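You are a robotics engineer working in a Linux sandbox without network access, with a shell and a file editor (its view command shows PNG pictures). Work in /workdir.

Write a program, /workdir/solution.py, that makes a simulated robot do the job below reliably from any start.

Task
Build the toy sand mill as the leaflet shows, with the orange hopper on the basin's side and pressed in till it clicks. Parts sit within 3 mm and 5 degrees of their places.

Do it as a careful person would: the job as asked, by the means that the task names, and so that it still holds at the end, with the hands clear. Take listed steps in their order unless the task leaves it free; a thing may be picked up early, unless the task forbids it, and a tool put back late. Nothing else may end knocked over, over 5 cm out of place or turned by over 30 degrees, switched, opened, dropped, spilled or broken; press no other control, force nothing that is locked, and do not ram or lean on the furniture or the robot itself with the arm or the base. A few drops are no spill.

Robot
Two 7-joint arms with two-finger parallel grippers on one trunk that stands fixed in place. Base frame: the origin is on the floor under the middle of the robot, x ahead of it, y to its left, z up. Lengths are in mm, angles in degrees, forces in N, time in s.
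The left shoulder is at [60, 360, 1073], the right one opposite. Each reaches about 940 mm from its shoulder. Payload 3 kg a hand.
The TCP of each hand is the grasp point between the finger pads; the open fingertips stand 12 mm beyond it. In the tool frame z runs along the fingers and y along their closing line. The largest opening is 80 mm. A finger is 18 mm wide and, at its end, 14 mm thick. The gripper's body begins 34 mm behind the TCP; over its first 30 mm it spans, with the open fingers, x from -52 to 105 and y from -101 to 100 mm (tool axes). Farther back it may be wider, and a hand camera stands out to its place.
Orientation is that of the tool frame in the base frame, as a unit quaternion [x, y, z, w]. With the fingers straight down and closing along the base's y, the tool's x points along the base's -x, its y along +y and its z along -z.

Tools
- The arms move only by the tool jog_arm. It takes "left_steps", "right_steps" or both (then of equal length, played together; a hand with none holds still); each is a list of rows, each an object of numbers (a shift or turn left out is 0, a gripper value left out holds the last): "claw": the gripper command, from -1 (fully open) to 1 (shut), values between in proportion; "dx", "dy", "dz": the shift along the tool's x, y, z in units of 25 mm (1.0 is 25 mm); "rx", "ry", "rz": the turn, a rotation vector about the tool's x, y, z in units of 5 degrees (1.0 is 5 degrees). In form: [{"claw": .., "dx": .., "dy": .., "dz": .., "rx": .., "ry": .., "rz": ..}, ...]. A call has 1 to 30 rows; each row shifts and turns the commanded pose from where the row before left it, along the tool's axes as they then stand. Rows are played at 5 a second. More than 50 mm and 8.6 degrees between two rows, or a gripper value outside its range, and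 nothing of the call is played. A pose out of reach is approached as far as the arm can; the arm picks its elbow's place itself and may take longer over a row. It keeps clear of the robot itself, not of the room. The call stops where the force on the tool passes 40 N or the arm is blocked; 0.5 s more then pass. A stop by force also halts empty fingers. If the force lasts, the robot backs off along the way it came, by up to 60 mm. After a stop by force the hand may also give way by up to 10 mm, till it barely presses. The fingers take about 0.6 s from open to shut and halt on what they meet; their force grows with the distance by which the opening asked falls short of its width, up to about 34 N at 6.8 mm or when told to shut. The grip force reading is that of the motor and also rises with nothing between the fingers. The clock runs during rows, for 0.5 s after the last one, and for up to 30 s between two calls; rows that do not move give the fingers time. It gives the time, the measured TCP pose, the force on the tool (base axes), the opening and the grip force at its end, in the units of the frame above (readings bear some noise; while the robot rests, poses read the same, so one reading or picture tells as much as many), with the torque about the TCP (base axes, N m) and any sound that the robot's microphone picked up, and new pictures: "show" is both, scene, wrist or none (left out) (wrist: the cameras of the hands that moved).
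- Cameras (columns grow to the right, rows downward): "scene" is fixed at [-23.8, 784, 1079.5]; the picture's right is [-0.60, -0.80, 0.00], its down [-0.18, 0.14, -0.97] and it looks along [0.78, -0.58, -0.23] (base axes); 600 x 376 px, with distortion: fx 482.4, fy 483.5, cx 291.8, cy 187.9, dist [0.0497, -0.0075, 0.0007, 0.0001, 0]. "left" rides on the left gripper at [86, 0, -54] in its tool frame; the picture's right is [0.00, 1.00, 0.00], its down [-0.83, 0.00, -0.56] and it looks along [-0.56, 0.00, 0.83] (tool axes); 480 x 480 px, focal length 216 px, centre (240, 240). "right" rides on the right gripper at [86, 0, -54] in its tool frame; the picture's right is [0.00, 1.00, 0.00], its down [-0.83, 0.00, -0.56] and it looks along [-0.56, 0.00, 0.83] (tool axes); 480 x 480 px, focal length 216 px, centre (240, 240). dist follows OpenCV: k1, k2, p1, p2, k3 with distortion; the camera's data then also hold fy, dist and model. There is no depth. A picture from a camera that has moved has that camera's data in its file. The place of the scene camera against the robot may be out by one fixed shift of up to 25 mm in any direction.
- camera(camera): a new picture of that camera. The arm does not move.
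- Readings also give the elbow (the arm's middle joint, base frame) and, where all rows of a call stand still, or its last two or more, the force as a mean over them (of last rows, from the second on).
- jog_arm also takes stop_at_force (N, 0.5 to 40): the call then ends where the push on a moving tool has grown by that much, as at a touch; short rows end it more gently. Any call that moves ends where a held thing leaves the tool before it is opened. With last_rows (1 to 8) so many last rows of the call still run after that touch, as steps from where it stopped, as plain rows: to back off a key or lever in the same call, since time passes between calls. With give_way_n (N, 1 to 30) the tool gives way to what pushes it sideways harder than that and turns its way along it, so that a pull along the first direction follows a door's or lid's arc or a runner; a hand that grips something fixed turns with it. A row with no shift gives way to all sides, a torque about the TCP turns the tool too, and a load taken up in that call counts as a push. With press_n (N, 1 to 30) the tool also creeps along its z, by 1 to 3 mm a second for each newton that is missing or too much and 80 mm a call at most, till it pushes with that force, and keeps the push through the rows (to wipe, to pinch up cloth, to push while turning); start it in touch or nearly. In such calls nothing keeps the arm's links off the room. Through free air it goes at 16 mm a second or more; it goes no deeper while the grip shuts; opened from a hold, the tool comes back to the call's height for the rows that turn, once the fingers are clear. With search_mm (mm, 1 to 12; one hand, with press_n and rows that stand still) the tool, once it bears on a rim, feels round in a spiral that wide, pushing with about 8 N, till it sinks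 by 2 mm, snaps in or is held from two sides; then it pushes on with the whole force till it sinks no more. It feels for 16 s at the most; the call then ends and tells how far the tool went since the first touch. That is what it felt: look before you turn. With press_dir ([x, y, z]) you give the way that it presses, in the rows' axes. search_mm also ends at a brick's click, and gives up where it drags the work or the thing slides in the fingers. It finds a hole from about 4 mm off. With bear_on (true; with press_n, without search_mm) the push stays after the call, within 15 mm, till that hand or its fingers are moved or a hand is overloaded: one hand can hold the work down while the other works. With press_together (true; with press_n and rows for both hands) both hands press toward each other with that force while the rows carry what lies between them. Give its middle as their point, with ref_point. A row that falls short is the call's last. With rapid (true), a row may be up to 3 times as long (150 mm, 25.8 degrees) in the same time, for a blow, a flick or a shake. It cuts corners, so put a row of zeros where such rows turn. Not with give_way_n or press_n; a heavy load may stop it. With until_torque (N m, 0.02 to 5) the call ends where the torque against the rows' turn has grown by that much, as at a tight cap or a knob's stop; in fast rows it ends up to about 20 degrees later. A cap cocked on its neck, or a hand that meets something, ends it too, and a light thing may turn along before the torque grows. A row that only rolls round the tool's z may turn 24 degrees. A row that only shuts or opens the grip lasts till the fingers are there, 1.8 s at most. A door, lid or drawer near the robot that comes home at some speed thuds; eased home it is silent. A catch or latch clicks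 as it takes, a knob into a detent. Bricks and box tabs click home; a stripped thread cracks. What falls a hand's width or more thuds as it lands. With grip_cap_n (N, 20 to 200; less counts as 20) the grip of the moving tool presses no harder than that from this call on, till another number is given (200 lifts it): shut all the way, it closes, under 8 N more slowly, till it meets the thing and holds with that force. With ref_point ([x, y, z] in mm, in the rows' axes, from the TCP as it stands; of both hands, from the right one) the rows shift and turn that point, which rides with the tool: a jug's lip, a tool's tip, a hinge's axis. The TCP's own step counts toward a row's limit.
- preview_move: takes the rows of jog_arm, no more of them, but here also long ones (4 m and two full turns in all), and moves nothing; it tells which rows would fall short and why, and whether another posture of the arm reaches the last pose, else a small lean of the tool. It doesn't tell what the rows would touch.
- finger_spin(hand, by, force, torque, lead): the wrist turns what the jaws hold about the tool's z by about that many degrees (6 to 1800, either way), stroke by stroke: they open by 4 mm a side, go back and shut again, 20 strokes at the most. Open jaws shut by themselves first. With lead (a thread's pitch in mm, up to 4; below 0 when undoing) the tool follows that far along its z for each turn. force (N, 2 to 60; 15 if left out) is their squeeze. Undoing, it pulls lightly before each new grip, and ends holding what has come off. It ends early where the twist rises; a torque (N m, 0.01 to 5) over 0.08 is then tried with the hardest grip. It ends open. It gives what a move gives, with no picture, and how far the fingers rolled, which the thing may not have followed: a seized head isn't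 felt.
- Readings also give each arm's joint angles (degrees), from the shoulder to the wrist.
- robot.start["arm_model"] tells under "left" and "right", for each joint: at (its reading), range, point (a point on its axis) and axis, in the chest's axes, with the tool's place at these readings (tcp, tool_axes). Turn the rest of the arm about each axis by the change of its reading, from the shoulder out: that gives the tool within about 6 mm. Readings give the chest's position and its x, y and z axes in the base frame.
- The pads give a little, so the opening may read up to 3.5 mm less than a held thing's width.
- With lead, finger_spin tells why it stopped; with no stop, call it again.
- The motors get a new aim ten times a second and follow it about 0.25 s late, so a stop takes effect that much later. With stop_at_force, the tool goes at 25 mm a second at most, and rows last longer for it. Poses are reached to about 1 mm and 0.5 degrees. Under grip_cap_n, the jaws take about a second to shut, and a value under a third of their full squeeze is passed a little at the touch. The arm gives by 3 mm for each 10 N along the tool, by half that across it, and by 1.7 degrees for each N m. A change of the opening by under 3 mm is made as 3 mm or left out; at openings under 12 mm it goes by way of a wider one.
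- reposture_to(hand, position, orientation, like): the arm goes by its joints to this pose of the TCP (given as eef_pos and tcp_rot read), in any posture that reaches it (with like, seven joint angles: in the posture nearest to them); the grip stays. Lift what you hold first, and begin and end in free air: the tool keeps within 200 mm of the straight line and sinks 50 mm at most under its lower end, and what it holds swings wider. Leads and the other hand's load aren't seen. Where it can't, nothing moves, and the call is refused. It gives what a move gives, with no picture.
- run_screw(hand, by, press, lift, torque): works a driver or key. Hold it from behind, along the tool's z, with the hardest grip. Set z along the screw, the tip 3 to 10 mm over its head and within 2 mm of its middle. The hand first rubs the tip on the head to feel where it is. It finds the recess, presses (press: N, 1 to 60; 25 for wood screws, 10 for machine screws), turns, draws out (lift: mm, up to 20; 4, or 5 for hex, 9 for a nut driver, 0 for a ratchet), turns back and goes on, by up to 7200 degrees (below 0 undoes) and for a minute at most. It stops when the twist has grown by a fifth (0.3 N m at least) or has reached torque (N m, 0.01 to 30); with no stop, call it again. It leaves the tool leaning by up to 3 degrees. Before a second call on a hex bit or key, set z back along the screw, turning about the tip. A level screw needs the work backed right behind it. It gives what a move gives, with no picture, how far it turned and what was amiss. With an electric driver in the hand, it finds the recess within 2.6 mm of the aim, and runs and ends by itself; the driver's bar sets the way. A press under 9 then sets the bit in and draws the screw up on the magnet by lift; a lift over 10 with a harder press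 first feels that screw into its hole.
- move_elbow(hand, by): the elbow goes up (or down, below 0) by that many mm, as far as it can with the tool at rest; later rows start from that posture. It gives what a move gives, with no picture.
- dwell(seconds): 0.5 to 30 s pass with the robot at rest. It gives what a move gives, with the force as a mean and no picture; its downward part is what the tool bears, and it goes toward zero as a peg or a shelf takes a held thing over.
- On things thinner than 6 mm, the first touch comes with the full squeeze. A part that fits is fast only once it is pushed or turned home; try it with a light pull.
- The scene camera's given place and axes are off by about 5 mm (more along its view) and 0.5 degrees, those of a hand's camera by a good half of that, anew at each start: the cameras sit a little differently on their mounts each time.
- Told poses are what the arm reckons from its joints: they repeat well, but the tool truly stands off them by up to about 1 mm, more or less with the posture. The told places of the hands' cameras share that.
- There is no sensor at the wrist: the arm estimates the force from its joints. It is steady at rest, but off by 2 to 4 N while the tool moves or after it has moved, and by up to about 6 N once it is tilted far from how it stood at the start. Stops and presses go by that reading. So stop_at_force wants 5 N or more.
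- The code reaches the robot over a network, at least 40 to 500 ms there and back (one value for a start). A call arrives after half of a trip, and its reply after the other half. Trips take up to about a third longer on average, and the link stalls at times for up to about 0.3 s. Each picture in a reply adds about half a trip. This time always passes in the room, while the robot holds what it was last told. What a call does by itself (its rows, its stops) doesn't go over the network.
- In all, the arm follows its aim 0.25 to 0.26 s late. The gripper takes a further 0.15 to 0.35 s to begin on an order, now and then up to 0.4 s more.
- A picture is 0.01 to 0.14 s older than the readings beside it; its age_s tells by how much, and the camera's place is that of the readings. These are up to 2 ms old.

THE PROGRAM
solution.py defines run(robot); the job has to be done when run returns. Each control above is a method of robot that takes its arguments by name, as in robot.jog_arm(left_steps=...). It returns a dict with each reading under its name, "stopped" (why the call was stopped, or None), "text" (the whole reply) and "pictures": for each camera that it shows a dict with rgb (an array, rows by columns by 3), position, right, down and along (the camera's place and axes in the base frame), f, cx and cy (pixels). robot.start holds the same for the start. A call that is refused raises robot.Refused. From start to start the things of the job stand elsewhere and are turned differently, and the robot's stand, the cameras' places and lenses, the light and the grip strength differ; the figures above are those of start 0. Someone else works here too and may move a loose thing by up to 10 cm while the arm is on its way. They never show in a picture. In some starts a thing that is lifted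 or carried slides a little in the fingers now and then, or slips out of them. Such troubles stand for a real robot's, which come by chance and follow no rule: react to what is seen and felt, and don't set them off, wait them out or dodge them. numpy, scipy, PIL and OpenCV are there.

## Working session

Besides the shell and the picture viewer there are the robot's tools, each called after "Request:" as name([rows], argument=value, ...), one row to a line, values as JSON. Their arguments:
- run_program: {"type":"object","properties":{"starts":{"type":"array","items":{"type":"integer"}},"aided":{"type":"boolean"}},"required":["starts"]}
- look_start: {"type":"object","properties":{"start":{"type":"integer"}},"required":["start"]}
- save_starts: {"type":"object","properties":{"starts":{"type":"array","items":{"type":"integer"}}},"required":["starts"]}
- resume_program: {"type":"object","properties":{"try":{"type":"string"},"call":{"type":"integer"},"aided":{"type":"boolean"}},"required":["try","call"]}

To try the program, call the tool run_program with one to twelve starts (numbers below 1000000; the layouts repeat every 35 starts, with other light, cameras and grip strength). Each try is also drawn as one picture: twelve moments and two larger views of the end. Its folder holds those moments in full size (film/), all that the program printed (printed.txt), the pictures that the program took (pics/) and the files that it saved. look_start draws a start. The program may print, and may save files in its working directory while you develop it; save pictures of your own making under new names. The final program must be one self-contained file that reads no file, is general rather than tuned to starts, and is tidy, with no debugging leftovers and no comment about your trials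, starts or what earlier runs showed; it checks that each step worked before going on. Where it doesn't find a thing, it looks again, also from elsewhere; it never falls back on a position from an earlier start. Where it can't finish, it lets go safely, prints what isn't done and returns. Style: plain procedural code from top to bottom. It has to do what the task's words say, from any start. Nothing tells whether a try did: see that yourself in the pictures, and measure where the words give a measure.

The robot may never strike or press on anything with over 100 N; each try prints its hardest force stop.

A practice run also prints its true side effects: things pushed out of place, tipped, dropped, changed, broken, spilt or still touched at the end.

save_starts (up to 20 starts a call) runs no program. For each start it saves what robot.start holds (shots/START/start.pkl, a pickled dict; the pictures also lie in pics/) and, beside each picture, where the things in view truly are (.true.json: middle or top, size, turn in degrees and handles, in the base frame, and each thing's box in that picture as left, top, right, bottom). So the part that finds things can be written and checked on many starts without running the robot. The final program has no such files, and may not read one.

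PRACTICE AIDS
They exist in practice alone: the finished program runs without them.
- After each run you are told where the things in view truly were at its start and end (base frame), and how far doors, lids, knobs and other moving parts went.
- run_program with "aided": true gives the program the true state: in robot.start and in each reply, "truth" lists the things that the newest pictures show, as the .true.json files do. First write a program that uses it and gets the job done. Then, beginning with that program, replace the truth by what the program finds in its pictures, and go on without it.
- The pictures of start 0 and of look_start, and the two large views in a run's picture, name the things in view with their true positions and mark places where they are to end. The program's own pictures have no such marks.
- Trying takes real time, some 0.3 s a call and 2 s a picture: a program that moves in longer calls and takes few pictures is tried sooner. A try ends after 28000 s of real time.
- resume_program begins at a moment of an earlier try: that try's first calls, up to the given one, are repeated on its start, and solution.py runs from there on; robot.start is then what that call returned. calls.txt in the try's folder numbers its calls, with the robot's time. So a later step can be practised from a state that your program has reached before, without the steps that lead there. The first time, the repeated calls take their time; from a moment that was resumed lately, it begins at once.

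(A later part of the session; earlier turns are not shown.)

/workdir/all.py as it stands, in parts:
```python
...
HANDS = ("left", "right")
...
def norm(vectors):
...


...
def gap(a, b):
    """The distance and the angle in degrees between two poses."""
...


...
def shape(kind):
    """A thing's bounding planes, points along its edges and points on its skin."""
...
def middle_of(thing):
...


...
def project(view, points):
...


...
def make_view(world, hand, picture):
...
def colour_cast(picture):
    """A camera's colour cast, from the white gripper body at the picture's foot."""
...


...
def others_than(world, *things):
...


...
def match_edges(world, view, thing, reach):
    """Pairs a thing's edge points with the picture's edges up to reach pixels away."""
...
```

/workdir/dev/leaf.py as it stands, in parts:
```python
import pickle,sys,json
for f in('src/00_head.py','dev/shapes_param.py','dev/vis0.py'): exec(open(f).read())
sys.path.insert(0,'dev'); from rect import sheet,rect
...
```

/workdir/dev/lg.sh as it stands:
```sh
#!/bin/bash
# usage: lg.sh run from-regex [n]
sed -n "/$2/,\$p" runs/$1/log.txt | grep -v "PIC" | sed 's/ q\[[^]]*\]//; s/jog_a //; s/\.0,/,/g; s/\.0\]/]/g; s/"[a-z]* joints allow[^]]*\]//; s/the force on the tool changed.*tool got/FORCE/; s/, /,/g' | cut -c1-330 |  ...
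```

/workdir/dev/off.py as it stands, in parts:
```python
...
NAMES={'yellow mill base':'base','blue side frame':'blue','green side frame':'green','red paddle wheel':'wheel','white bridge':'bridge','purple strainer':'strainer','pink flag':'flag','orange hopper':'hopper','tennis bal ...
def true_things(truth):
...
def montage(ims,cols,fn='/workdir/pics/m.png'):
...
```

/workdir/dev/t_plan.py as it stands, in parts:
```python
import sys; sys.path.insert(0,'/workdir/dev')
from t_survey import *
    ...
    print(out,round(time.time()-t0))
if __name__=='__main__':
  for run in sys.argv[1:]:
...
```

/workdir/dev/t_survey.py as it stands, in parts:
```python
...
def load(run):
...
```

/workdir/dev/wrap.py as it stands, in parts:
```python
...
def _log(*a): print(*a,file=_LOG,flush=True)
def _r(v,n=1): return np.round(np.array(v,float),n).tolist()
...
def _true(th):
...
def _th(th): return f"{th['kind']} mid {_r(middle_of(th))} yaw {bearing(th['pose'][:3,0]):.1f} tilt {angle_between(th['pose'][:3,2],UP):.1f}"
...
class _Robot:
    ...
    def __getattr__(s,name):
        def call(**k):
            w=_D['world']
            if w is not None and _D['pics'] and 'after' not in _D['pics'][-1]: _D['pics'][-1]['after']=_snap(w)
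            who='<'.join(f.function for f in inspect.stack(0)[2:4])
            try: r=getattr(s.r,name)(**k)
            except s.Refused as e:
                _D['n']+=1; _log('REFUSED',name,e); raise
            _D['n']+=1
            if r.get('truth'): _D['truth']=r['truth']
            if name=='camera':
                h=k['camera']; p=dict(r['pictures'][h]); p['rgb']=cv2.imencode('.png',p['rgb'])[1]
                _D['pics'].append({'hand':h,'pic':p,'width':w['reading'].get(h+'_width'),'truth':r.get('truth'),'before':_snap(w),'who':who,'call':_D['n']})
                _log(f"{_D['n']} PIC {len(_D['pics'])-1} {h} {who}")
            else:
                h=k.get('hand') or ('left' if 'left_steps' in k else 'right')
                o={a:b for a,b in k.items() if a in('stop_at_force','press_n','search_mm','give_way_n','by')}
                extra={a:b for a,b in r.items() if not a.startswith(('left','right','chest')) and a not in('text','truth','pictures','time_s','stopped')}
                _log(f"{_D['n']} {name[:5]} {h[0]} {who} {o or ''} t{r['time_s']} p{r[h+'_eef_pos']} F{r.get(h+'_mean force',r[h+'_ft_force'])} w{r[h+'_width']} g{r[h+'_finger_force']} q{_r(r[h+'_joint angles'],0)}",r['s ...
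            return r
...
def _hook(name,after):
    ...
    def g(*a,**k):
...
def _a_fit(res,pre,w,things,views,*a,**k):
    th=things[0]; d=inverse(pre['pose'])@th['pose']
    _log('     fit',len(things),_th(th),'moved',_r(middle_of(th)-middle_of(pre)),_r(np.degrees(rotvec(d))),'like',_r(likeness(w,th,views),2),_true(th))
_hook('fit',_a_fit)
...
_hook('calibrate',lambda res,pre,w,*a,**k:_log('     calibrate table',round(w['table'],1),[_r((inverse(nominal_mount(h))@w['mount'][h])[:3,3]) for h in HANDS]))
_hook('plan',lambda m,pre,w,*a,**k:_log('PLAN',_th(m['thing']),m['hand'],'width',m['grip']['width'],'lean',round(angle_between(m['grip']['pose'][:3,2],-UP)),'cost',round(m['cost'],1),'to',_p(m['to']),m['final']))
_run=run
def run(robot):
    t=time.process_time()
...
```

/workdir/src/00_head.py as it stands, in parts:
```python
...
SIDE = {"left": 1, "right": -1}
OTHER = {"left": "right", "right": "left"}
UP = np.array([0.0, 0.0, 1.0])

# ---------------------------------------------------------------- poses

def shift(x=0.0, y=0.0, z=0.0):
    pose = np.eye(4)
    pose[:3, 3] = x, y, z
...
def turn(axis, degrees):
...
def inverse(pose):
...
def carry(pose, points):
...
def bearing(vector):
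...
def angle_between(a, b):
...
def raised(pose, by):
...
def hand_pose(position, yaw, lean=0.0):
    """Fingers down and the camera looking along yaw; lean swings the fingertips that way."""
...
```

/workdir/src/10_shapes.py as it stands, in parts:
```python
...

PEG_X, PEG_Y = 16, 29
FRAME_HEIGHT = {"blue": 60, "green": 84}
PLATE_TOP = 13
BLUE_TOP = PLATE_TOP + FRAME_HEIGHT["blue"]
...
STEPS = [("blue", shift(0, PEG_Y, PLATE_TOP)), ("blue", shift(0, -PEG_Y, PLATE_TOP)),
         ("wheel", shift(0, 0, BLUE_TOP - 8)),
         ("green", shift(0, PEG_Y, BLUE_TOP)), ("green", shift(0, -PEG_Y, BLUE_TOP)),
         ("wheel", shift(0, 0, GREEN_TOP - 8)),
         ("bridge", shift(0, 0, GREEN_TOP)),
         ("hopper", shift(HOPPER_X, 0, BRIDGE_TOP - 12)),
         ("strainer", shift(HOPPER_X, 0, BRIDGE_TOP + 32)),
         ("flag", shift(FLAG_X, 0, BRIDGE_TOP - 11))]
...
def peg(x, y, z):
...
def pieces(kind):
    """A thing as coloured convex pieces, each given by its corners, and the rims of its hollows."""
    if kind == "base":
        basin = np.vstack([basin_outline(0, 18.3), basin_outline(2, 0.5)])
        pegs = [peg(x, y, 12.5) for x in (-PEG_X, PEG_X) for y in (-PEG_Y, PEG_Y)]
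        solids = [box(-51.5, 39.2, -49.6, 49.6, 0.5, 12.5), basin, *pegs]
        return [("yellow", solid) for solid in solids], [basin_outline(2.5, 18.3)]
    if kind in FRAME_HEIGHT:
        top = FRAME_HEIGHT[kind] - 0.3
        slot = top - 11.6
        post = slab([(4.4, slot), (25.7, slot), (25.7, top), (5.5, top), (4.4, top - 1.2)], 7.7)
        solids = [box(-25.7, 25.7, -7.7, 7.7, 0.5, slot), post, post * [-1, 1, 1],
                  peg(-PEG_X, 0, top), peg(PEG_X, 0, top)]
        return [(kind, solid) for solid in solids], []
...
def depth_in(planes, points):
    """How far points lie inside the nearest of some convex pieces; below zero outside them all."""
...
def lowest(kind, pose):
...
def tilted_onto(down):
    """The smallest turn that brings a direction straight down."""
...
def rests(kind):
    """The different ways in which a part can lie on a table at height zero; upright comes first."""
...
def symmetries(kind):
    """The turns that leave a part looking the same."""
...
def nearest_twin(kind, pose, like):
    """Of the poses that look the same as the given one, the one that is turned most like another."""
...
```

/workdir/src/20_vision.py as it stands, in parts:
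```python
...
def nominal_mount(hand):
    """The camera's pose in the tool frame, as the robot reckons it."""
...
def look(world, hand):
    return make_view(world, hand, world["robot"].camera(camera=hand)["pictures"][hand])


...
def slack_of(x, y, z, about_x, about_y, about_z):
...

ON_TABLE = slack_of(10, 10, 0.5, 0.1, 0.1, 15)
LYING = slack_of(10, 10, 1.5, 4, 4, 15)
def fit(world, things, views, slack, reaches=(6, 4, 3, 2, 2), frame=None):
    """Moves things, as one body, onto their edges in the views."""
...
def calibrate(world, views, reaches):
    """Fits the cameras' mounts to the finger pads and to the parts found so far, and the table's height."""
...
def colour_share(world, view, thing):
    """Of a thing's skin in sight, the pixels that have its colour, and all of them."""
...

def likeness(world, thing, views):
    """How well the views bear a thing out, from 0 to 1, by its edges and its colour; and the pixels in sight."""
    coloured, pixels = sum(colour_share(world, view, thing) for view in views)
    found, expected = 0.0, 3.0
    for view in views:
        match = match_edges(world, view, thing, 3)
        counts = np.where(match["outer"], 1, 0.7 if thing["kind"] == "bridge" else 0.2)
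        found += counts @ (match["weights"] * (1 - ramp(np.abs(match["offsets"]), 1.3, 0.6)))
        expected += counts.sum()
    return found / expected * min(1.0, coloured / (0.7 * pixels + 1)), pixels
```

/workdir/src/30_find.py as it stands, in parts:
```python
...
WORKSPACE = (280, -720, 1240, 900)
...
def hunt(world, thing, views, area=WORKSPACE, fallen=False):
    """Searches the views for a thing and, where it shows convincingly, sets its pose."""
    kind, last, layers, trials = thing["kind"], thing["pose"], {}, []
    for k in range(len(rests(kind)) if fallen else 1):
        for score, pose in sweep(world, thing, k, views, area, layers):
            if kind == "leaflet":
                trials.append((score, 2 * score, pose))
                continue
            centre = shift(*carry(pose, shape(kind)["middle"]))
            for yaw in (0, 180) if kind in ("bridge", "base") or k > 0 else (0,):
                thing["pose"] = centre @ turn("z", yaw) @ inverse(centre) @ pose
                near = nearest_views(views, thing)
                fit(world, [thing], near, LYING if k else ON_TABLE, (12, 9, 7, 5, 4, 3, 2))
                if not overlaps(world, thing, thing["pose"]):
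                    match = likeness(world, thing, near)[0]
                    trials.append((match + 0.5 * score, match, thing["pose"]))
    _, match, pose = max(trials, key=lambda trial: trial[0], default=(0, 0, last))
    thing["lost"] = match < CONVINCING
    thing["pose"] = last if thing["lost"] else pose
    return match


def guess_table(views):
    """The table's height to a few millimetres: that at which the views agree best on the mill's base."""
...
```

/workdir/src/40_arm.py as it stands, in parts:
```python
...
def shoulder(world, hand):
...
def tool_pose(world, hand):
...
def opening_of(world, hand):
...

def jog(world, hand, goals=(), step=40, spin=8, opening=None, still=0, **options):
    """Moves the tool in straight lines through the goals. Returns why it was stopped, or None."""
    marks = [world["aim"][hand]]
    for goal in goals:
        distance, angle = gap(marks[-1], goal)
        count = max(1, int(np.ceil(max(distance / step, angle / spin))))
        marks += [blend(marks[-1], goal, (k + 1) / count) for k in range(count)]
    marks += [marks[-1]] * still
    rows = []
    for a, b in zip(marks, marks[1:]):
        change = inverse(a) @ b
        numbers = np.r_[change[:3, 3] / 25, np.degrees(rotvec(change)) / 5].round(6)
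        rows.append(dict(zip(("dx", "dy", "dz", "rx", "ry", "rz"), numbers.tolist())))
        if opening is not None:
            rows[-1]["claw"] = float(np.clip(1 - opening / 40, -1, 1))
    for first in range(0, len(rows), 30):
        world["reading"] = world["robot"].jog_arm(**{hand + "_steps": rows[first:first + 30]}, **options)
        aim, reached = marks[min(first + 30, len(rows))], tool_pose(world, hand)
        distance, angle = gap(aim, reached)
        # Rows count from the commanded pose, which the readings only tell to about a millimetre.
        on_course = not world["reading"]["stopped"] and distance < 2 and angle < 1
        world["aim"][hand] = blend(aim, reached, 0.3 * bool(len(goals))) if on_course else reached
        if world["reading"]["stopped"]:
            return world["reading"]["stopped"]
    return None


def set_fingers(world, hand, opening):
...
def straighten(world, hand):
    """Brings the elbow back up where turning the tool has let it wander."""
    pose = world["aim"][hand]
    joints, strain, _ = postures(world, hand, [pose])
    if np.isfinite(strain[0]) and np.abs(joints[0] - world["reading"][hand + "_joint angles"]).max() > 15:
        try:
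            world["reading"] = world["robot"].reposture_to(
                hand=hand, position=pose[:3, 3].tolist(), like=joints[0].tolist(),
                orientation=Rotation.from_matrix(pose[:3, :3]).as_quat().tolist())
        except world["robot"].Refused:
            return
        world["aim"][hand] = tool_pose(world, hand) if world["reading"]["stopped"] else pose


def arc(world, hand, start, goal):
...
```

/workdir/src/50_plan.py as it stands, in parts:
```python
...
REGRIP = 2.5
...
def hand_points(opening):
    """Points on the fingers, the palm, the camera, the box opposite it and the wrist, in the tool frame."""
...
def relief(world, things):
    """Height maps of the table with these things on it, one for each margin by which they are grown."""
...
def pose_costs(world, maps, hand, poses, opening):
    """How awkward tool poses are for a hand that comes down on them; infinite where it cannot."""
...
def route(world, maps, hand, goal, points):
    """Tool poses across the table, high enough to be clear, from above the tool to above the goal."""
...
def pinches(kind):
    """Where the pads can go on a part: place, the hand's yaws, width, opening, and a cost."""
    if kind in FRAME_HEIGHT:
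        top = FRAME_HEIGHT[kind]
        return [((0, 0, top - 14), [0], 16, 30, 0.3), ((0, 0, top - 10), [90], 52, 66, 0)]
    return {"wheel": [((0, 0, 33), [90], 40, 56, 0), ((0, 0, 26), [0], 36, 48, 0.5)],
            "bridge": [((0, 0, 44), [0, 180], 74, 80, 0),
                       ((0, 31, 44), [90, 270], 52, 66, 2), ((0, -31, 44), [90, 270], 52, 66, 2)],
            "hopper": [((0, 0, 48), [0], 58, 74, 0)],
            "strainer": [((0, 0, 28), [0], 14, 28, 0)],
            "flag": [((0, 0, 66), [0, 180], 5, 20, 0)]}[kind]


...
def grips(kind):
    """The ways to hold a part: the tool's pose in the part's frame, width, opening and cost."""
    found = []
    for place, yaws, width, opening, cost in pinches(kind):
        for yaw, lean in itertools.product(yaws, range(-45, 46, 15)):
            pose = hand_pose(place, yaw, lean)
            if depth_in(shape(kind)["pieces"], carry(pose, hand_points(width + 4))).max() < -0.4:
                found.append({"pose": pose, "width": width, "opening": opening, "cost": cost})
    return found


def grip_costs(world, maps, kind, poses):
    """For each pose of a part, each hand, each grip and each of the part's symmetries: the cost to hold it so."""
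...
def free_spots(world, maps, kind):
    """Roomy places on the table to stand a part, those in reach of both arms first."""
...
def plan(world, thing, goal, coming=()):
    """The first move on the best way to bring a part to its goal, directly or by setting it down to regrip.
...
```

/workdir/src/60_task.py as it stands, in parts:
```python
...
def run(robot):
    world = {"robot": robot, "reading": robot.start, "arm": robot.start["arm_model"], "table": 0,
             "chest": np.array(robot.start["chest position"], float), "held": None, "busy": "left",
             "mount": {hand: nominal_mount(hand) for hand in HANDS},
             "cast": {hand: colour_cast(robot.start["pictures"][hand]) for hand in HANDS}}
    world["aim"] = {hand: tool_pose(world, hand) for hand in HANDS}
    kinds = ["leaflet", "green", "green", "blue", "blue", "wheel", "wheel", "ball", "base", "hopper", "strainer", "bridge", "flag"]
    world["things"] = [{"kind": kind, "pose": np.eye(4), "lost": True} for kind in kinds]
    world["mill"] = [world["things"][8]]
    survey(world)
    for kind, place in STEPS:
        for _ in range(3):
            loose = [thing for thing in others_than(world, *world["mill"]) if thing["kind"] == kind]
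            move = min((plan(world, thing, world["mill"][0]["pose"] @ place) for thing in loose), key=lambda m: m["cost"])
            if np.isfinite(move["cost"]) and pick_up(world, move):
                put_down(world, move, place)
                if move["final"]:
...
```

```bash
cd /workdir && cat > dev/rv.py <<'EOF'
"""replay views of a run: rv.py RUN "[idx]" [kind] [before|after] """
import sys; sys.path.insert(0,'/workdir/dev')
from off import *
import copy
_C={}
def get(run,i,when='after'):
    if run not in _C: _C.clear(); _C[run]=pickle.load(open(f'/workdir/runs/{run}/pics.pkl','rb'))
    s,P=_C[run]; d=P[i]; sn=copy.deepcopy(d.get(when,d['before'])); h=d['hand']
    w={'things':sn['things'],'mount':sn['mount'],'table':sn['table'],'reading':{h+'_width':d['width']},'arm':s['arm_model'],'chest':np.array(s['chest position'],float),
       'cast':{k:colour_cast(s['pictures'][k]) for k in HANDS},'held':sn['things'][sn['held'][0]] if sn['held'] else None,'mill':[sn['things'][k] for k in sn['mill']]}
    p=dict(d['pic']); p['rgb']=cv2.imdecode(p['rgb'],1)
    return w,make_view(w,h,p),d
def crop(world,view,things,size=380,c=None,r=None,txt=''):
    if c is None:
        th=things[0]; c=project(view,middle_of(th)[None])[0]; r=min(240,shape(th['kind'])['radius']*view['f']/norm(view['camera'][:3,3]-middle_of(th))*1.3)
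    sc=size/(2*r); M=np.array([[sc,0,size/2-sc*c[0]],[0,sc,size/2-sc*c[1]]])
    im=cv2.warpAffine(view['rgb'].clip(0,255).astype(np.uint8)[:,:,::-1].copy(),M,(size,size),flags=cv2.INTER_CUBIC)
    for th in things:
        m=match_edges(world,view,th,3); px=project(view,m['points'])
        for p,o,w,f in zip(px,m['outer'],m['weights'],m['offsets']):
            good=w>0.5 and abs(f)<1.3
            cv2.circle(im,tuple(((M@[*p,1])*4).round().astype(int)),4,((0,255,0) if o else (255,255,0)) if good else (255,0,255),-1,shift=2)
    cv2.putText(im,txt,(5,18),0,0.55,(255,0,0),2)
    return im
if __name__=='__main__':
    run=sys.argv[1]; kind=sys.argv[3] if len(sys.argv)>3 else '-'; when=sys.argv[4] if len(sys.argv)>4 else 'after'
    ims=[]
    for i in eval(sys.argv[2]):
        w,v,d=get(run,i,when)
        if kind=='-': ims.append(crop(w,v,others_than(w),480,(240,240),240,f"{i} {d['who']}"))
        else:
            th=min([t for t in w['things'] if t['kind']==kind],key=lambda t:gap(t['pose'],v['tool'])[0])
            ims.append(crop(w,v,[th],txt=f"{i} {d['who'][:14]}"))
    montage(ims,min(4,len(ims)) if kind=='-' else min(5,len(ims)))
EOF
grep PIC runs/009_start7/log.txt | tail -1; python3 dev/rv.py 009_start7 "[-7,-6,-5,-3,-1]" flag; cp pics/m.png pics/a.png; python3 dev/rv.py 009_start4 "[-7,-6,-5,-3,-1]" flag; python3 -c "
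import cv2,numpy as np; cv2.imwrite('pics/m.png',np.vstack([cv2.imread('pics/a.png'),cv2.imread('pics/m.png')]))"; dev/lg.sh 009_start7 "PLAN flag" | grep "fit 1"
```

```text
285 PIC 87 right put_down<run
     fit 1 flag mid [605.5,110.3,780.7] yaw -161.3 tilt 0.0 moved [0.2,-0.1,-0] [0,0,0.1] like [0.92,840.9] | true [605,110,781] yaw -161.0 tilt 0 z [738,824]
     fit 1 flag mid [605.4,110.9,781.2] yaw -162.9 tilt 0.0 moved [-0.1,0.6,0.5] [-0,0,-1.7] like [0.93,1581.13] | true [605,110,781] yaw -161.0 tilt 0 z [738,824]
     fit 1 flag mid [604.5,110.3,806.1] yaw -163.0 tilt 1.6 moved [-0.9,-0.3,-0.2] [0.1,1.6,-0] like [0.86,1228.08] | true [606,110,806] yaw -161.0 tilt 0 z [763,849]
     fit 1 flag mid [664.6,-84.1,1005.8] yaw -160.0 tilt 1.6 moved [-2.7,-1,-1.8] [-0.1,1.5,0] like [0.78,1197.81] | true [668,-83,1007] yaw -158.0 tilt 2 z [964,1051]
     fit 10 base mid [613.2,-103.6,750.6] yaw -160.6 tilt 0.5 moved [-0.3,0.1,1.8] [0.1,0,-0.4] like [0.73,993.63] | true [614,-103,750] yaw -160.0 tilt 0 z [738,763]
     fit 1 flag mid [665.5,-83.8,992.7] yaw -160.3 tilt 3.1 moved [-1.6,-0.6,-1.5] [-0,2.8,-0] like [0.8,1191.22] | true [671,-82,995] yaw -159.0 tilt 3 z [952,1039]
     fit 10 base mid [613.7,-103.8,750.6] yaw -160.4 tilt 0.5 moved [0.5,-0.2,0.1] [0,0.1,0.2] like [0.72,1094.98] | true [614,-103,750] yaw -160.0 tilt 0 z [738,763]
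     fit 1 flag mid [665.7,-84.5,978.6] yaw -157.9 tilt 1.3 moved [-1.1,-1.6,-1] [-0.4,1.2,2.4] like [0.83,771.55] | true [668,-83,980] yaw -157.0 tilt 0 z [937,1023]
```

View /workdir/pics/m.png

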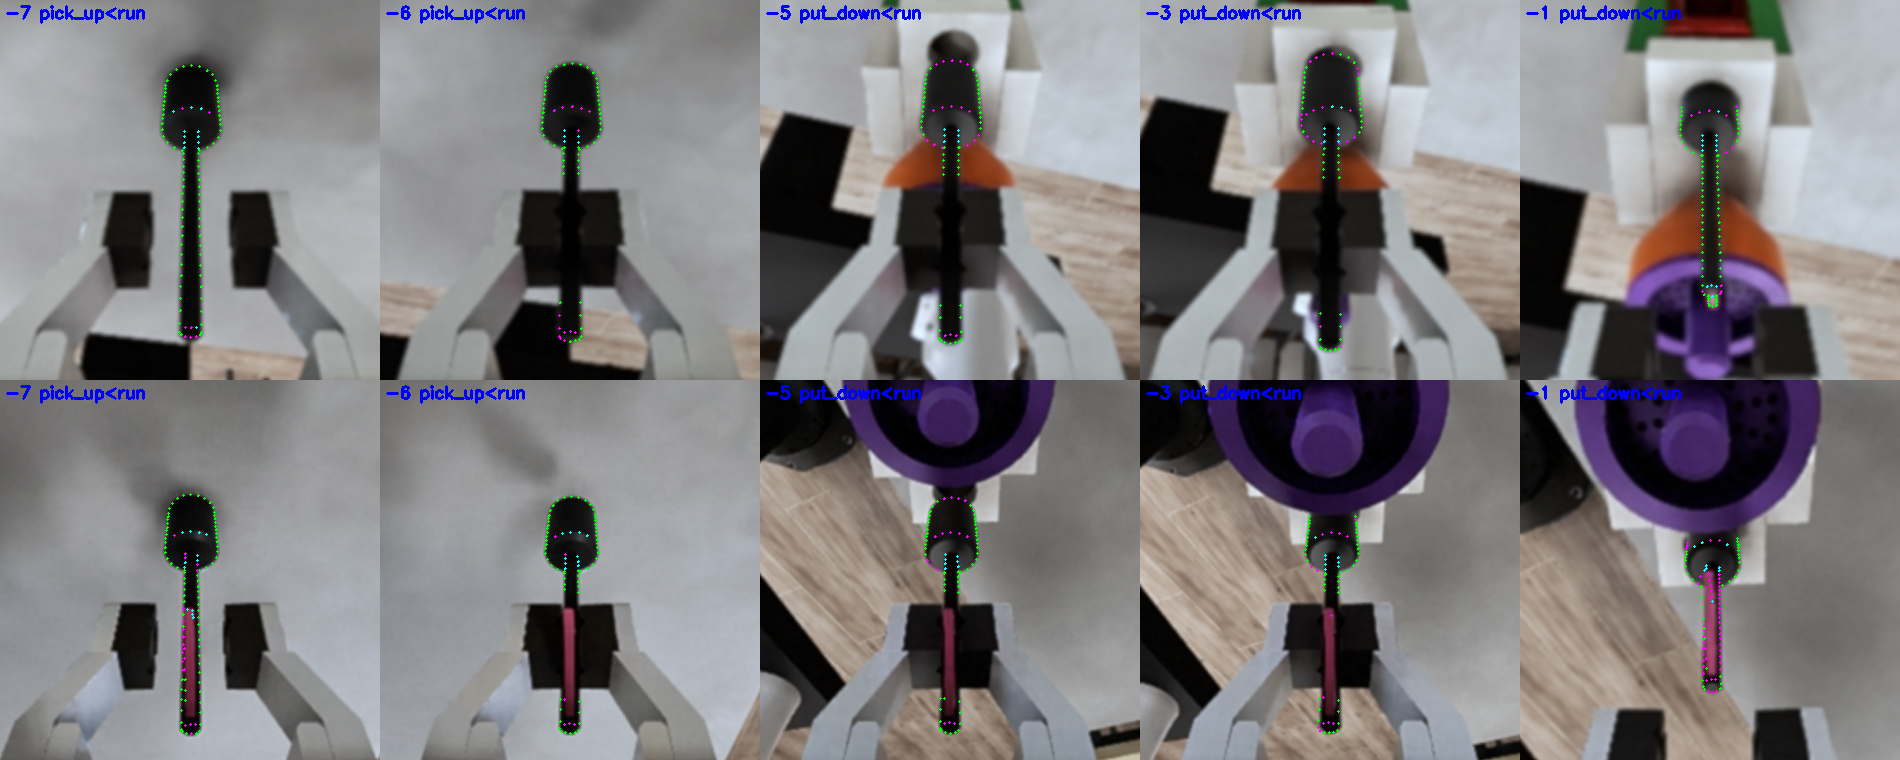

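```bash
cd /workdir && python3 - <<'EOF'
def sub(f,a,b,n=1):
    s=open(f).read(); assert a in s,(f,a); open(f,'w').write(s.replace(a,b))
f='src/10_shapes.py'
sub(f,'PLATE_TOP = 13','PLATE_TOP = 14')
sub(f,'BRIDGE_TOP - 12)','BRIDGE_TOP - 13)'); sub(f,'BRIDGE_TOP + 32)','BRIDGE_TOP + 31)')
sub(f,'peg(x, y, 12.5)','peg(x, y, 13.5)'); sub(f,'-49.6, 49.6, 0.5, 12.5)','-49.6, 49.6, 0.5, 13.5)')
f='src/20_vision.py'
sub(f,'''    return make_view(world, hand, world["robot"].camera(camera=hand)["pictures"][hand])
''','''    view = make_view(world, hand, world["robot"].camera(camera=hand)["pictures"][hand])
    if world["held"]:
        world["held"]["pose"] = view["tool"] @ world["held"]["in_hand"]
    return view
''')
sub(f,'''def likeness(world, thing, views):
    """How well the views bear a thing out, from 0 to 1, by its edges and its colour; and the pixels in sight."""
    coloured, pixels = sum(colour_share(world, view, thing) for view in views)
    found, expected = 0.0, 3.0
    for view in views:
''','''def likeness(world, things, views):
    """How well the views bear things out, from 0 to 1, by their edges and their colours."""
    coloured, pixels = sum(colour_share(world, view, thing) for view in views for thing in things)
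    found, expected = 0.0, 3.0
    for view, thing in itertools.product(views, things):
''')
sub(f,'(0.7 * pixels + 1)), pixels','(0.7 * pixels + 1))')
sub(f,'ON_TABLE = slack_of(10, 10, 0.5, 0.1, 0.1, 15)','ON_TABLE = slack_of(10, 10, 0.3, 0.05, 0.05, 15)')
sub('src/30_find.py','likeness(world, thing, near)[0]','likeness(world, [thing], near)')
f='src/00_head.py'
sub(f,'''

# ---------------------------------------------------------------- poses
''','''

class Setback(Exception):
    """A step did not work and has to be begun again."""


def require(condition, trouble):
    if not condition:
        raise Setback(trouble)


# ---------------------------------------------------------------- poses
''')
f='src/40_arm.py'
sub(f,'''        if world["reading"]["stopped"]:
            return world["reading"]["stopped"]
    return None
''','''        check_hold(world, hand)
        if world["reading"]["stopped"]:
            return world["reading"]["stopped"]
    return None
''')
sub(f,'''def jog(world''','''def check_hold(world, hand):
    thing = world["held"]
    if thing and opening_of(world, hand) < 0.85 * thing["width"] - 1:
        thing["pose"], thing["lost"], world["held"] = tool_pose(world, hand) @ thing["in_hand"], True, None
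        raise Setback(f"the {NAMES[thing['kind']]} slipped out of the fingers")


def jog(world''')
sub(f,'''if world["reading"]["stopped"] else pose
''','''if world["reading"]["stopped"] else pose
        check_hold(world, hand)
''')
sub('src/10_shapes.py','''PEG_X, PEG_Y''','''NAMES = {"base": "yellow base", "blue": "blue frame", "green": "green frame", "wheel": "paddle wheel",
         "bridge": "white bridge", "hopper": "orange hopper", "strainer": "purple strainer", "flag": "flag",
         "ball": "tennis ball", "leaflet": "leaflet"}

PEG_X, PEG_Y''')
f='src/50_plan.py'
sub(f,'((0, 31, 44), [90, 270], 52, 66, 2), ((0, -31, 44), [90, 270], 52, 66, 2)','((0, 32, 44), [90, 270], 52, 66, 2), ((0, -32, 44), [90, 270], 52, 66, 2)')
sub(f,'[((0, 0, 28), [0], 14, 28, 0)]','[((0, 0, 28), [0], 14, 26, 0), ((0, 0, 32), [0], 14, 26, 0.8)]')
sub(f,'[((0, 0, 66), [0, 180], 5, 20, 0)]','[((0, 0, 62), [0, 180], 5, 20, 0), ((0, 0, 50), range(30, 360, 60), 5, 64, 2)]')
sub(f,'''            if depth_in(shape(kind)["pieces"], carry(pose, hand_points(width + 4))).max() < -0.4:
''','''            closing = np.vstack([hand_points(between) for between in range(width + 4, opening, 10)])
            if depth_in(shape(kind)["pieces"], carry(pose, closing)).max() < -0.4:
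''')
EOF
cat > src/60_task.py <<'EOF'
def loose_parts(world):
    return [thing for thing in others_than(world, *world["mill"]) if thing["kind"] not in ("ball", "leaflet")]


def steps_ahead(world):
    """The parts still to be added, as things that stand in their places."""
    base = world["mill"][0]["pose"]
    return [{"kind": kind, "pose": base @ place} for kind, place in STEPS[len(world["mill"]) - 1:]]


def plan_aside(world, thing, keep_free=()):
    """Plans to move a part to where it can be had when its turn comes, away from the given things."""
    ahead = steps_ahead(world)
    last = max(k for k, step in enumerate(ahead) if step["kind"] == thing["kind"])
    zones = [{"kind": "ball", "pose": shift(*other["pose"][:2, 3], world["table"])} for other in keep_free]
    return plan(world, thing, ahead[last]["pose"], ahead[:last] + zones)


def with_room(world, thing, planner):
    """The planner's move for a part or, where neighbours hem the part in, a move that takes one of them away."""
    move, removed = planner(thing), []
    eased = move["cost"]
    for neighbour in sorted(loose_parts(world), key=lambda other: gap(other["pose"], thing["pose"])[0])[1:]:
        if move["cost"] < REGRIP or eased + REGRIP * len(removed) < move["cost"]:
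            break
        neighbour["lost"] = True
        removed.append(neighbour)
        eased = planner(thing)["cost"]
    for neighbour in removed:
        neighbour["lost"] = False
    for neighbour in reversed(removed if eased + REGRIP * len(removed) < move["cost"] else []):
        aside = plan_aside(world, neighbour, [thing, neighbour])
        if aside["cost"] + eased < move["cost"]:
            return {**aside, "cost": aside["cost"] + eased}
    return move


def next_move(world):
    """The leaflet's next step, unless the growing mill would hem in a later part that has to be moved first."""
    ahead, loose = steps_ahead(world), loose_parts(world)
    fixed = others_than(world, *loose)
    maps = [relief(world, fixed + ahead[:count]) for count in range(len(ahead))]
    for thing in loose:
        last = max(k for k, step in enumerate(ahead) if step["kind"] == thing["kind"])
        now, soon, then = (grip_costs(world, maps[count], thing["kind"], [thing["pose"]]).min()
                           for count in (0, min(1, last), last))
        if then > now + REGRIP and soon > now + 0.3:
            move = with_room(world, thing, lambda part: plan_aside(world, part))
            if np.isfinite(move["cost"]):
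                return move
    moves = [with_room(world, thing, lambda part: plan(world, part, ahead[0]["pose"]))
             for thing in loose if thing["kind"] == ahead[0]["kind"]]
    move = min(moves, key=lambda move: move["cost"], default={"cost": np.inf})
    require(np.isfinite(move["cost"]), f"there is no way to get at the {NAMES[ahead[0]['kind']]}")
    return move


# ---------------------------------------------------------------- moving about and keeping watch

def travel(world, hand, goal, opening=None):
    """Goes up and across to the goal, or as far above it as is clear of all things, if there is a way."""
    if world["busy"] != hand:
        park(world, world["busy"])
        world["busy"] = hand
    points = [hand_points(round(opening_of(world, hand))), hand_points(opening or 0)]
    if world["held"]:
        points.append(carry(world["held"]["in_hand"], shape(world["held"]["kind"])["cloud"]))
    maps = relief(world, others_than(world, world["held"]))
    if any(thing["lost"] for thing in world["things"]):
        maps = maps.clip(world["table"] + 110)
    path = route(world, maps, hand, goal, np.vstack(points))
    if path:
        require(not jog(world, hand, path[:1], step=20), "the hand was stopped on its way up")
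        require(not jog(world, hand, path[1:], opening=opening, still=2), "the hand was stopped on its way")
        straighten(world, hand)
    return bool(path)


def park(world, hand):
    require(travel(world, hand, hand_pose(world["chest"] + [350, SIDE[hand] * 480, 30], 0), 80),
            f"the {hand} hand has no way back")


def look_over(world):
    """Views of the whole table from high up."""
    views = []
    for hand in (OTHER[world["busy"]], world["busy"]):
        for aside, yaw in ((480, -35), (170, 0)):
            place = world["chest"] + [510, SIDE[hand] * aside, -10]
            if travel(world, hand, hand_pose(place, SIDE[hand] * yaw, 10), 80):
                views.append(look(world, hand))
    return views


def look_around(world, point, hand=None, sides=(-70, 0, 70)):
    """Views of a place from several sides."""
    hand = hand or min(HANDS, key=lambda h: norm(point - shoulder(world, h)) + 150 * (h != world["busy"]))
    place, views = [*point[:2], max(world["table"] + 200, point[2] + 70)], []
    for side in sides:
        for back in (50, 130, 210):
            if travel(world, hand, hand_pose(place, bearing(point - shoulder(world, hand)) + side) @ shift(back), 80):
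                views.append(look(world, hand))
                break
    return views


def survey(world):
    """Finds the table, the cameras' true mounts and the things."""
    views = [make_view(world, hand, world["robot"].start["pictures"][hand]) for hand in HANDS]
    calibrate(world, views, (14, 10, 7, 5, 3, 3))
    views += look_over(world)
    world["table"] = guess_table(views) + 3
    for batch in (world["things"][:5], world["things"]):
        for thing in batch:
            if thing["lost"]:
                hunt(world, thing, views)
        calibrate(world, views, (8, 6, 4, 3, 3, 2, 2))
    places = np.array([thing["pose"][:3, 3] for thing in loose_parts(world)])
    require(len(places) > 3, "the mill's parts are not in sight")
    for hand in (world["busy"], OTHER[world["busy"]]):
        nearest = np.argsort(norm(places - shoulder(world, hand)))[:4]
        views += look_around(world, places[nearest].mean(axis=0), hand, (-80, 80))
    calibrate(world, views, (6, 4, 3, 3, 2, 2))
    for thing in world["things"]:
        if thing["lost"]:
            hunt(world, thing, views)
    world["tabletop"] = ConvexHull([thing["pose"][:2, 3] for thing in others_than(world)]).equations


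def find_again(world, thing):
    """Looks for a lost thing around where it was last, then all over the table."""
    x, y = middle_of(thing)[:2]
    area, views = (x - 200, y - 200, x + 200, y + 200), []
    if x > WORKSPACE[0]:
        views = look_around(world, np.array([x, y, world["table"]]))
        hunt(world, thing, views, area, fallen=True)
    if thing["lost"]:
        hunt(world, thing, views + look_over(world), fallen=True)
    require(not thing["lost"], f"the {NAMES[thing['kind']]} is not in sight")


def stand(world, thing):
    """Levels a thing that stands upright on the table. Returns whether it does."""
    kind, pose, centre = thing["kind"], thing["pose"], shift(*middle_of(thing))
    up = max(((pose @ twin)[:3, 2] for twin in symmetries(kind)), key=lambda axis: axis[2])
    level = centre @ tilted_onto(-up) @ inverse(centre) @ pose
    stands = angle_between(up, UP) < 6 and abs(world["table"] - lowest(kind, level)) < 5
    if stands:
        thing["pose"] = raised(level, world["table"] - lowest(kind, level))
    return stands


def follow(world, things, views):
    """Fits a loose thing, or the base with all that is built on it, to new views. Returns the likeness."""
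    slack = ON_TABLE if stand(world, things[0]) else LYING
    for part in things[1:]:
        part["pose"], part["lost"] = things[0]["pose"] @ part["place"], False
    fit(world, things, views, slack, (9, 6, 4, 3, 2, 2))
    return likeness(world, things, views)


def review(world, view, target):
    """Checks that the things around the hand's target still are where they were."""
    for things in [world["mill"]] + [[thing] for thing in others_than(world, target, *world["mill"])]:
        before = [thing["pose"] for thing in things]
        coloured, pixels = sum(colour_share(world, view, thing) for thing in things)
        if things[0]["kind"] == "leaflet" or norm((before[0] - view["tool"])[:2, 3]) > 260 or pixels < 300:
            continue
        match = follow(world, things, [view])
        gone = match < 0.3 and (pixels > 1500 if things[0]["kind"] == "bridge" else coloured < 0.7 * pixels)
        if match < 0.7 or gap(before[0], things[0]["pose"])[0] < 5:
            for thing, pose in zip(things, before):
                thing["pose"], thing["lost"] = pose, gone
        require(not gone, f"the {NAMES[things[0]['kind']]} has been moved")


# ---------------------------------------------------------------- picking and placing

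IN_FINGERS = slack_of(4, 0.4, 4, 1, 8, 1)
PLAY = slack_of(0.5, 0.5, 0.2, 0.1, 0.1, 0.7)
ENTRY = 12


def pick_up(world, move):
    thing, hand, grip = move["thing"], move["hand"], move["grip"]
    name = NAMES[thing["kind"]]
    thing["pose"] = move["from"]
    planned = thing["pose"] @ grip["pose"]
    require(travel(world, hand, raised(planned, 30), grip["opening"]), f"there is no way to the {name}")
    for attempt in range(4):
        view = look(world, hand)
        thing["lost"] = follow(world, [thing], [view]) < 0.4
        require(not thing["lost"], f"the {name} has been moved")
        tool = nearest_twin(thing["kind"], thing["pose"], move["from"]) @ grip["pose"]
        require(gap(tool, planned) < (8, 0) and gap(tool, planned)[1] < 12, f"the {name} stands a little elsewhere")
        if attempt and gap(tool, view["tool"])[0] < 2:
            break
        review(world, view, thing)
        above = raised(tool, view["tool"][2, 3] - tool[2, 3])
        require(not jog(world, hand, [above, tool], step=8, stop_at_force=8), f"the fingers met the {name} too soon")
    in_hand = inverse(view["tool"]) @ thing["pose"]
    thing["in_hand"] = shift(y=-(inverse(view["tool"]) @ tool)[1, 3]) @ in_hand
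    set_fingers(world, hand, 0)
    thing["width"], thing["opening"] = opening_of(world, hand), grip["opening"]
    if abs(thing["width"] - grip["width"] + 0.5) > 3.5:
        thing["lost"] = True
        set_fingers(world, hand, grip["opening"])
        raise Setback(f"the fingers missed the {name}")
    world["held"] = thing
    jog(world, hand, [raised(world["aim"][hand], 16)], step=6)


def measure_held(world, view):
    """Finds out whether the held part has slid in the fingers, and how."""
    thing = world["held"]
    best = likeness(world, [thing], [view]) + 0.08, thing["in_hand"]
    for down, ahead, swing in itertools.product((0, 8), (0, 8, -8), (0, 15, -15)):
        thing["pose"] = view["tool"] @ shift(ahead, 0, down) @ turn("y", swing) @ thing["in_hand"]
        fit(world, [thing], [view], IN_FINGERS, (12, 9, 7, 5, 4, 3, 3, 2), view["tool"])
        best = max(best, (likeness(world, [thing], [view]), inverse(view["tool"]) @ thing["pose"]), key=lambda b: b[0])
        if best[0] > 0.65:
            break
    thing["in_hand"], thing["pose"] = best[1], view["tool"] @ best[1]


def bring_over(world, hand, goals):
    """Carries the held part to above the handiest of some poses, and returns that pose."""
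    thing = world["held"]
    twins = np.array([goal @ twin for goal in goals for twin in symmetries(thing["kind"])]).reshape(-1, 4, 4)
    tools = twins @ inverse(thing["in_hand"])
    costs = pose_costs(world, relief(world, others_than(world, thing)), hand, tools, thing["opening"])
    costs += [0.001 * sum(gap(tool, world["aim"][hand])) for tool in tools]
    for k in np.argsort(costs)[:4]:
        if np.isfinite(costs[k]) and travel(world, hand, raised(tools[k], 25)):
            return twins[k]
    raise Setback(f"there is no way to put the {NAMES[thing['kind']]} down")


def let_go(world, hand):
    thing, world["held"] = world["held"], None
    thing["pose"] = tool_pose(world, hand) @ thing["in_hand"]
    set_fingers(world, hand, thing["opening"])
    jog(world, hand, [raised(world["aim"][hand], 50)], step=8, still=1)


def set_down(world, hand, goals):
    """Stands the held part on the table."""
    thing = world["held"]
    goal = bring_over(world, hand, goals)
    view = look(world, hand)
    measure_held(world, view)
    review(world, view, thing)
    tool = goal @ inverse(thing["in_hand"])
    jog(world, hand, [raised(tool, view["tool"][2, 3] - tool[2, 3]), raised(tool, 4)], step=8, stop_at_force=7)
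    jog(world, hand, [raised(tool, -1)], step=1.5, stop_at_force=5)
    let_go(world, hand)
    thing["lost"] = follow(world, [thing], [look(world, hand)]) < 0.4


def locate(world, view, place):
    """Where a place in the mill lies, going most by the parts that bear it."""
    mill = world["mill"]
    follow(world, mill, [view])
    bearers = [part for part in mill[1:] if part["kind"] == BEARER[STEPS[len(mill) - 1][0], len(mill) > 4]
               and part["place"][1, 3] * place[1, 3] >= 0]
    if not bearers:
        return mill[0]["pose"] @ place
    fit(world, bearers, [view], PLAY, (3, 2, 2), mill[0]["pose"] @ place)
    return bearers[0]["pose"] @ inverse(bearers[0]["place"]) @ place


BEARER = {("blue", False): "base", ("wheel", False): "blue", ("green", False): "blue", ("green", True): "blue",
          ("wheel", True): "green", ("bridge", True): "green", ("hopper", True): "bridge",
          ("strainer", True): "hopper", ("flag", True): "bridge"}


def line_up(world, hand, place, height):
    """Looks at the held part and at its place, and brings it to that height above. Returns the seated tool's pose."""
    view = look(world, hand)
    measure_held(world, view)
    review(world, view, world["held"])
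    tool = locate(world, view, place) @ inverse(world["held"]["in_hand"])
    above = raised(tool, max(height, view["tool"][2, 3] - tool[2, 3]))
    jog(world, hand, [above, raised(tool, height)], step=6, still=1, stop_at_force=7)
    return tool


def press(world, hand, force, rows, **options):
    jog(world, hand, still=rows, press_n=force, press_dir=(-world["aim"][hand][2, :3]).tolist(), **options)


def insert(world, hand, place):
    """Pushes the held part home in its place, feeling for it where it catches."""
    thing = world["held"]
    for attempt in range(4):
        line_up(world, hand, place, ENTRY + 5)
        tool = line_up(world, hand, place, ENTRY + 3)
        jog(world, hand, [raised(tool, -1.5)], step=2, stop_at_force=7)
        if tool_pose(world, hand)[2, 3] > tool[2, 3] + 1:
            press(world, hand, 8, 8)
        if attempt > 1 and tool_pose(world, hand)[2, 3] > tool[2, 3] + 5:
            press(world, hand, 10, 3, search_mm=3)
        if thing["kind"] == "hopper" and tool_pose(world, hand)[2, 3] < tool[2, 3] + 6:
            for force in (20, 30, 30):
                press(world, hand, force, 12)
                if world["reading"].get("heard"):
                    return
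        view = look(world, hand)
        measure_held(world, view)
        if thing["kind"] != "hopper" and thing["pose"][2, 3] < locate(world, view, place)[2, 3] + 3:
            return
        jog(world, hand, [raised(world["aim"][hand], 10)], step=4, still=1)
    raise Setback(f"the {NAMES[thing['kind']]} does not go home")


def add_to_mill(world, hand):
    """Puts the held part in its place in the mill, lets go and checks that it sits right."""
    thing, mill = world["held"], world["mill"]
    kind, place = STEPS[len(mill) - 1]
    turned = inverse(mill[0]["pose"]) @ bring_over(world, hand, [mill[0]["pose"] @ place])
    insert(world, hand, turned)
    let_go(world, hand)
    views = [look(world, hand)]
    for last in (False, True):
        follow(world, mill, views)
        thing["pose"] = mill[0]["pose"] @ turned
        fit(world, [thing], views, slack_of(2, 2, 2, 1, 20 if kind == "wheel" else 1, 4))
        distance, angle = gap(nearest_twin(kind, thing["pose"], mill[0]["pose"] @ place), mill[0]["pose"] @ place)
        if kind == "wheel":
            angle = angle_between(thing["pose"][:3, 1], (mill[0]["pose"] @ turned)[:3, 1])
        sits = kind == "hopper" or (distance < 3 and angle < 3.5 and likeness(world, [thing], views) > 0.45)
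        if sits and (last or kind != "flag"):
            thing["place"] = place
            mill.append(thing)
            return
        if not last:
            views += look_around(world, middle_of(thing), hand)
    thing["lost"] = likeness(world, [thing], views) < 0.45
    raise Setback(f"the {NAMES[kind]} does not sit right")


def set_aside(world):
    """Stands the held part on the nearest free piece of table."""
    kind = world["held"]["kind"]
    spots = free_spots(world, relief(world, others_than(world, world["held"])), kind)
    set_down(world, world["busy"], [shift(*spot, world["table"]) @ turn("z", yaw) @ rests(kind)[0]
                                    for spot in spots for yaw in range(0, 360, 90)])


def build(world):
    setbacks = 0
    for _ in range(60):
        if len(world["mill"]) > len(STEPS) or setbacks > 6:
            break
        try:
            if world["held"]:
                set_aside(world)
            for thing in world["things"]:
                if thing["lost"] and "place" not in thing and thing["kind"] not in ("ball", "leaflet"):
                    find_again(world, thing)
            move = next_move(world)
            pick_up(world, move)
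            if move["final"]:
                add_to_mill(world, move["hand"])
            else:
                set_down(world, move["hand"], [move["to"]])
            setbacks = 0
        except (Setback, world["robot"].Refused) as trouble:
            print("Setback:", trouble)
            setbacks += 1


def run(robot):
    world = {"robot": robot, "reading": robot.start, "arm": robot.start["arm_model"], "table": 0,
             "chest": np.array(robot.start["chest position"], float), "held": None, "busy": "right",
             "mount": {hand: nominal_mount(hand) for hand in HANDS},
             "cast": {hand: colour_cast(robot.start["pictures"][hand]) for hand in HANDS}}
    world["aim"] = {hand: tool_pose(world, hand) for hand in HANDS}
    kinds = ["leaflet", "green", "green", "blue", "blue", "wheel", "wheel", "ball", "base", "hopper", "strainer", "bridge", "flag"]
    world["things"] = [{"kind": kind, "pose": np.eye(4), "lost": True} for kind in kinds]
    world["mill"] = [world["things"][kinds.index("base")]]
    survey(world)
    build(world)
    park(world, world["busy"])
    for kind, _ in STEPS[len(world["mill"]) - 1:]:
        print(f"Not done: the {NAMES[kind]} is not in its place.")
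EOF
python3 - <<'EOF'
s=open('/workdir/dev/wrap.py').read()
s=s.replace("_r(likeness(w,th,views),2)","round(likeness(w,things,views),2)").replace("'     fit',len(things),","'     fit',inspect.stack(0)[2].function[:7],inspect.stack(0)[3].function[:7],len(things),")
s=s.replace("_hook('plan',","_hook('next_move',")
s=s.replace("_run=run\n","""_hook('review',lambda *a,**k:None)
_hook('measure_held',lambda res,pre,w,v:_log('     held',_th(w['held']),'in hand',_r(w['held']['in_hand'][:3,3]),'like',round(likeness(w,[w['held']],[v]),2),_true(w['held'])))
_print=print
def print(*a,**k):
    if 'file' not in k: _log('PRINT',*a)
    _print(*a,**k)
_run=run
""")
open('/workdir/dev/wrap.py','w').write(s)
EOF
cat > dev/t_plan.py <<'EOF'
import sys,os; sys.path.insert(0,'/workdir/dev')
from off import *
def sim(world,name):
    world['mill']=[t for t in world['things'] if t['kind']=='base']
    out=name+' '; t0=time.time(); worst=0; n=0
    park={h:hand_pose([350,SIDE[h]*480,1100],0) for h in HANDS}; world['aim']=dict(park)
    while len(world['mill'])<11 and n<25:
        n+=1
        try: m=next_move(world)
        except Setback as e: out+=' FAIL '+str(e); break
        th=m['thing']; h=m['hand']; g=m['grip']; kind=th['kind']
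        o=f"{kind[:3]}:{h[0]}{g['width']}/{angle_between(g['pose'][:3,2],-UP):.0f}/{m['cost']:.1f}"
        r=route(world,relief(world,world['things']),h,raised(m['from']@g['pose'],30),hand_points(g['opening']))
        if r is None: o+='!R1'
        world['aim'][h]=raised(m['from']@g['pose'],16)
        maps=relief(world,others_than(world,th))
        tools=[m['to']@tw@g['pose'] for tw in symmetries(kind)]
        tool=tools[np.argmin(pose_costs(world,maps,h,tools,g['opening']))]
        r=route(world,maps,h,raised(tool,25),np.vstack([hand_points(g['opening']),carry(inverse(g['pose']),shape(kind)['cloud'])]))
        if r is None: o+='!R2'
        world['aim']=dict(park); world['aim'][h]=raised(tool,50)
        th['pose']=m['to']
        if m['final']: world['mill'].append(th)
        out+=(o+(' ' if m['final'] else '> ')) if (m['cost']>1.5 or '!' in o) else '.'
    print(out,n,round(time.time()-t0),flush=True)
def make(st):
    import json
    s=pickle.load(open(f'/workdir/shots/{st}/start.pkl','rb'))
    truth={}
    for f in glob.glob(f'/workdir/shots/{st}/**/*.true.json',recursive=True):
        j=json.load(open(f)); j=j if isinstance(j,list) else j.get('things',j)
        for t in j: truth[(t['name'],tuple(t['centre']))]=t
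    T=true_things(truth.values())
    w={'arm':s['arm_model'],'chest':np.array(s['chest position'],float),'things':T,'table':min(t['foot_top_z'][0] for t in truth.values())}
    w['tabletop']=ConvexHull([t['pose'][:2,3] for t in T]).equations
    return w
if __name__=='__main__':
  for st in sys.argv[1:]:
    w=make(st); n=len([t for t in w['things'] if t['kind'] not in('ball','leaflet')])
    if n<11: print(st,'only',n); continue
    sim(w,st)
EOF
export OMP_NUM_THREADS=1 OPENBLAS_NUM_THREADS=1; seq 0 34 | xargs -P2 -n6 python3 dev/t_plan.py 2>&1 | tail -40
```

```text
  File "/workdir/dev/t_plan.py", line 9, in sim
    try: m=next_move(world)
           ~~~~~~~~~^^^^^^^
  File "/workdir/all.py", line 1133, in next_move
    require(np.isfinite(move["cost"]), f"there is no way to get at the {NAMES[ahead[0]['kind']]}")
                                                                        ~~~~~^^^^^^^^^^^^^^^^^^
KeyError: 'blue'
Traceback (most recent call last):
  File "/workdir/dev/t_plan.py", line 41, in <module>
    sim(w,st)
    ~~~^^^^^^
  File "/workdir/dev/t_plan.py", line 9, in sim
    try: m=next_move(world)
           ~~~~~~~~~^^^^^^^
  File "/workdir/all.py", line 1133, in next_move
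    require(np.isfinite(move["cost"]), f"there is no way to get at the {NAMES[ahead[0]['kind']]}")
                                                                        ~~~~~^^^^^^^^^^^^^^^^^^
KeyError: 'blue'
Traceback (most recent call last):
  File "/workdir/dev/t_plan.py", line 41, in <module>
    sim(w,st)
    ~~~^^^^^^
  File "/workdir/dev/t_plan.py", line 9, in sim
    try: m=next_move(world)
           ~~~~~~~~~^^^^^^^
  File "/workdir/all.py", line 1133, in next_move
    require(np.isfinite(move["cost"]), f"there is no way to get at the {NAMES[ahead[0]['kind']]}")
                                                                        ~~~~~^^^^^^^^^^^^^^^^^^
KeyError: 'blue'
Traceback (most recent call last):
  File "/workdir/dev/t_plan.py", line 41, in <module>
    sim(w,st)
    ~~~^^^^^^
  File "/workdir/dev/t_plan.py", line 9, in sim
    try: m=next_move(world)
           ~~~~~~~~~^^^^^^^
  File "/workdir/all.py", line 1133, in next_move
    require(np.isfinite(move["cost"]), f"there is no way to get at the {NAMES[ahead[0]['kind']]}")
                                                                        ~~~~~^^^^^^^^^^^^^^^^^^
KeyError: 'blue'
```

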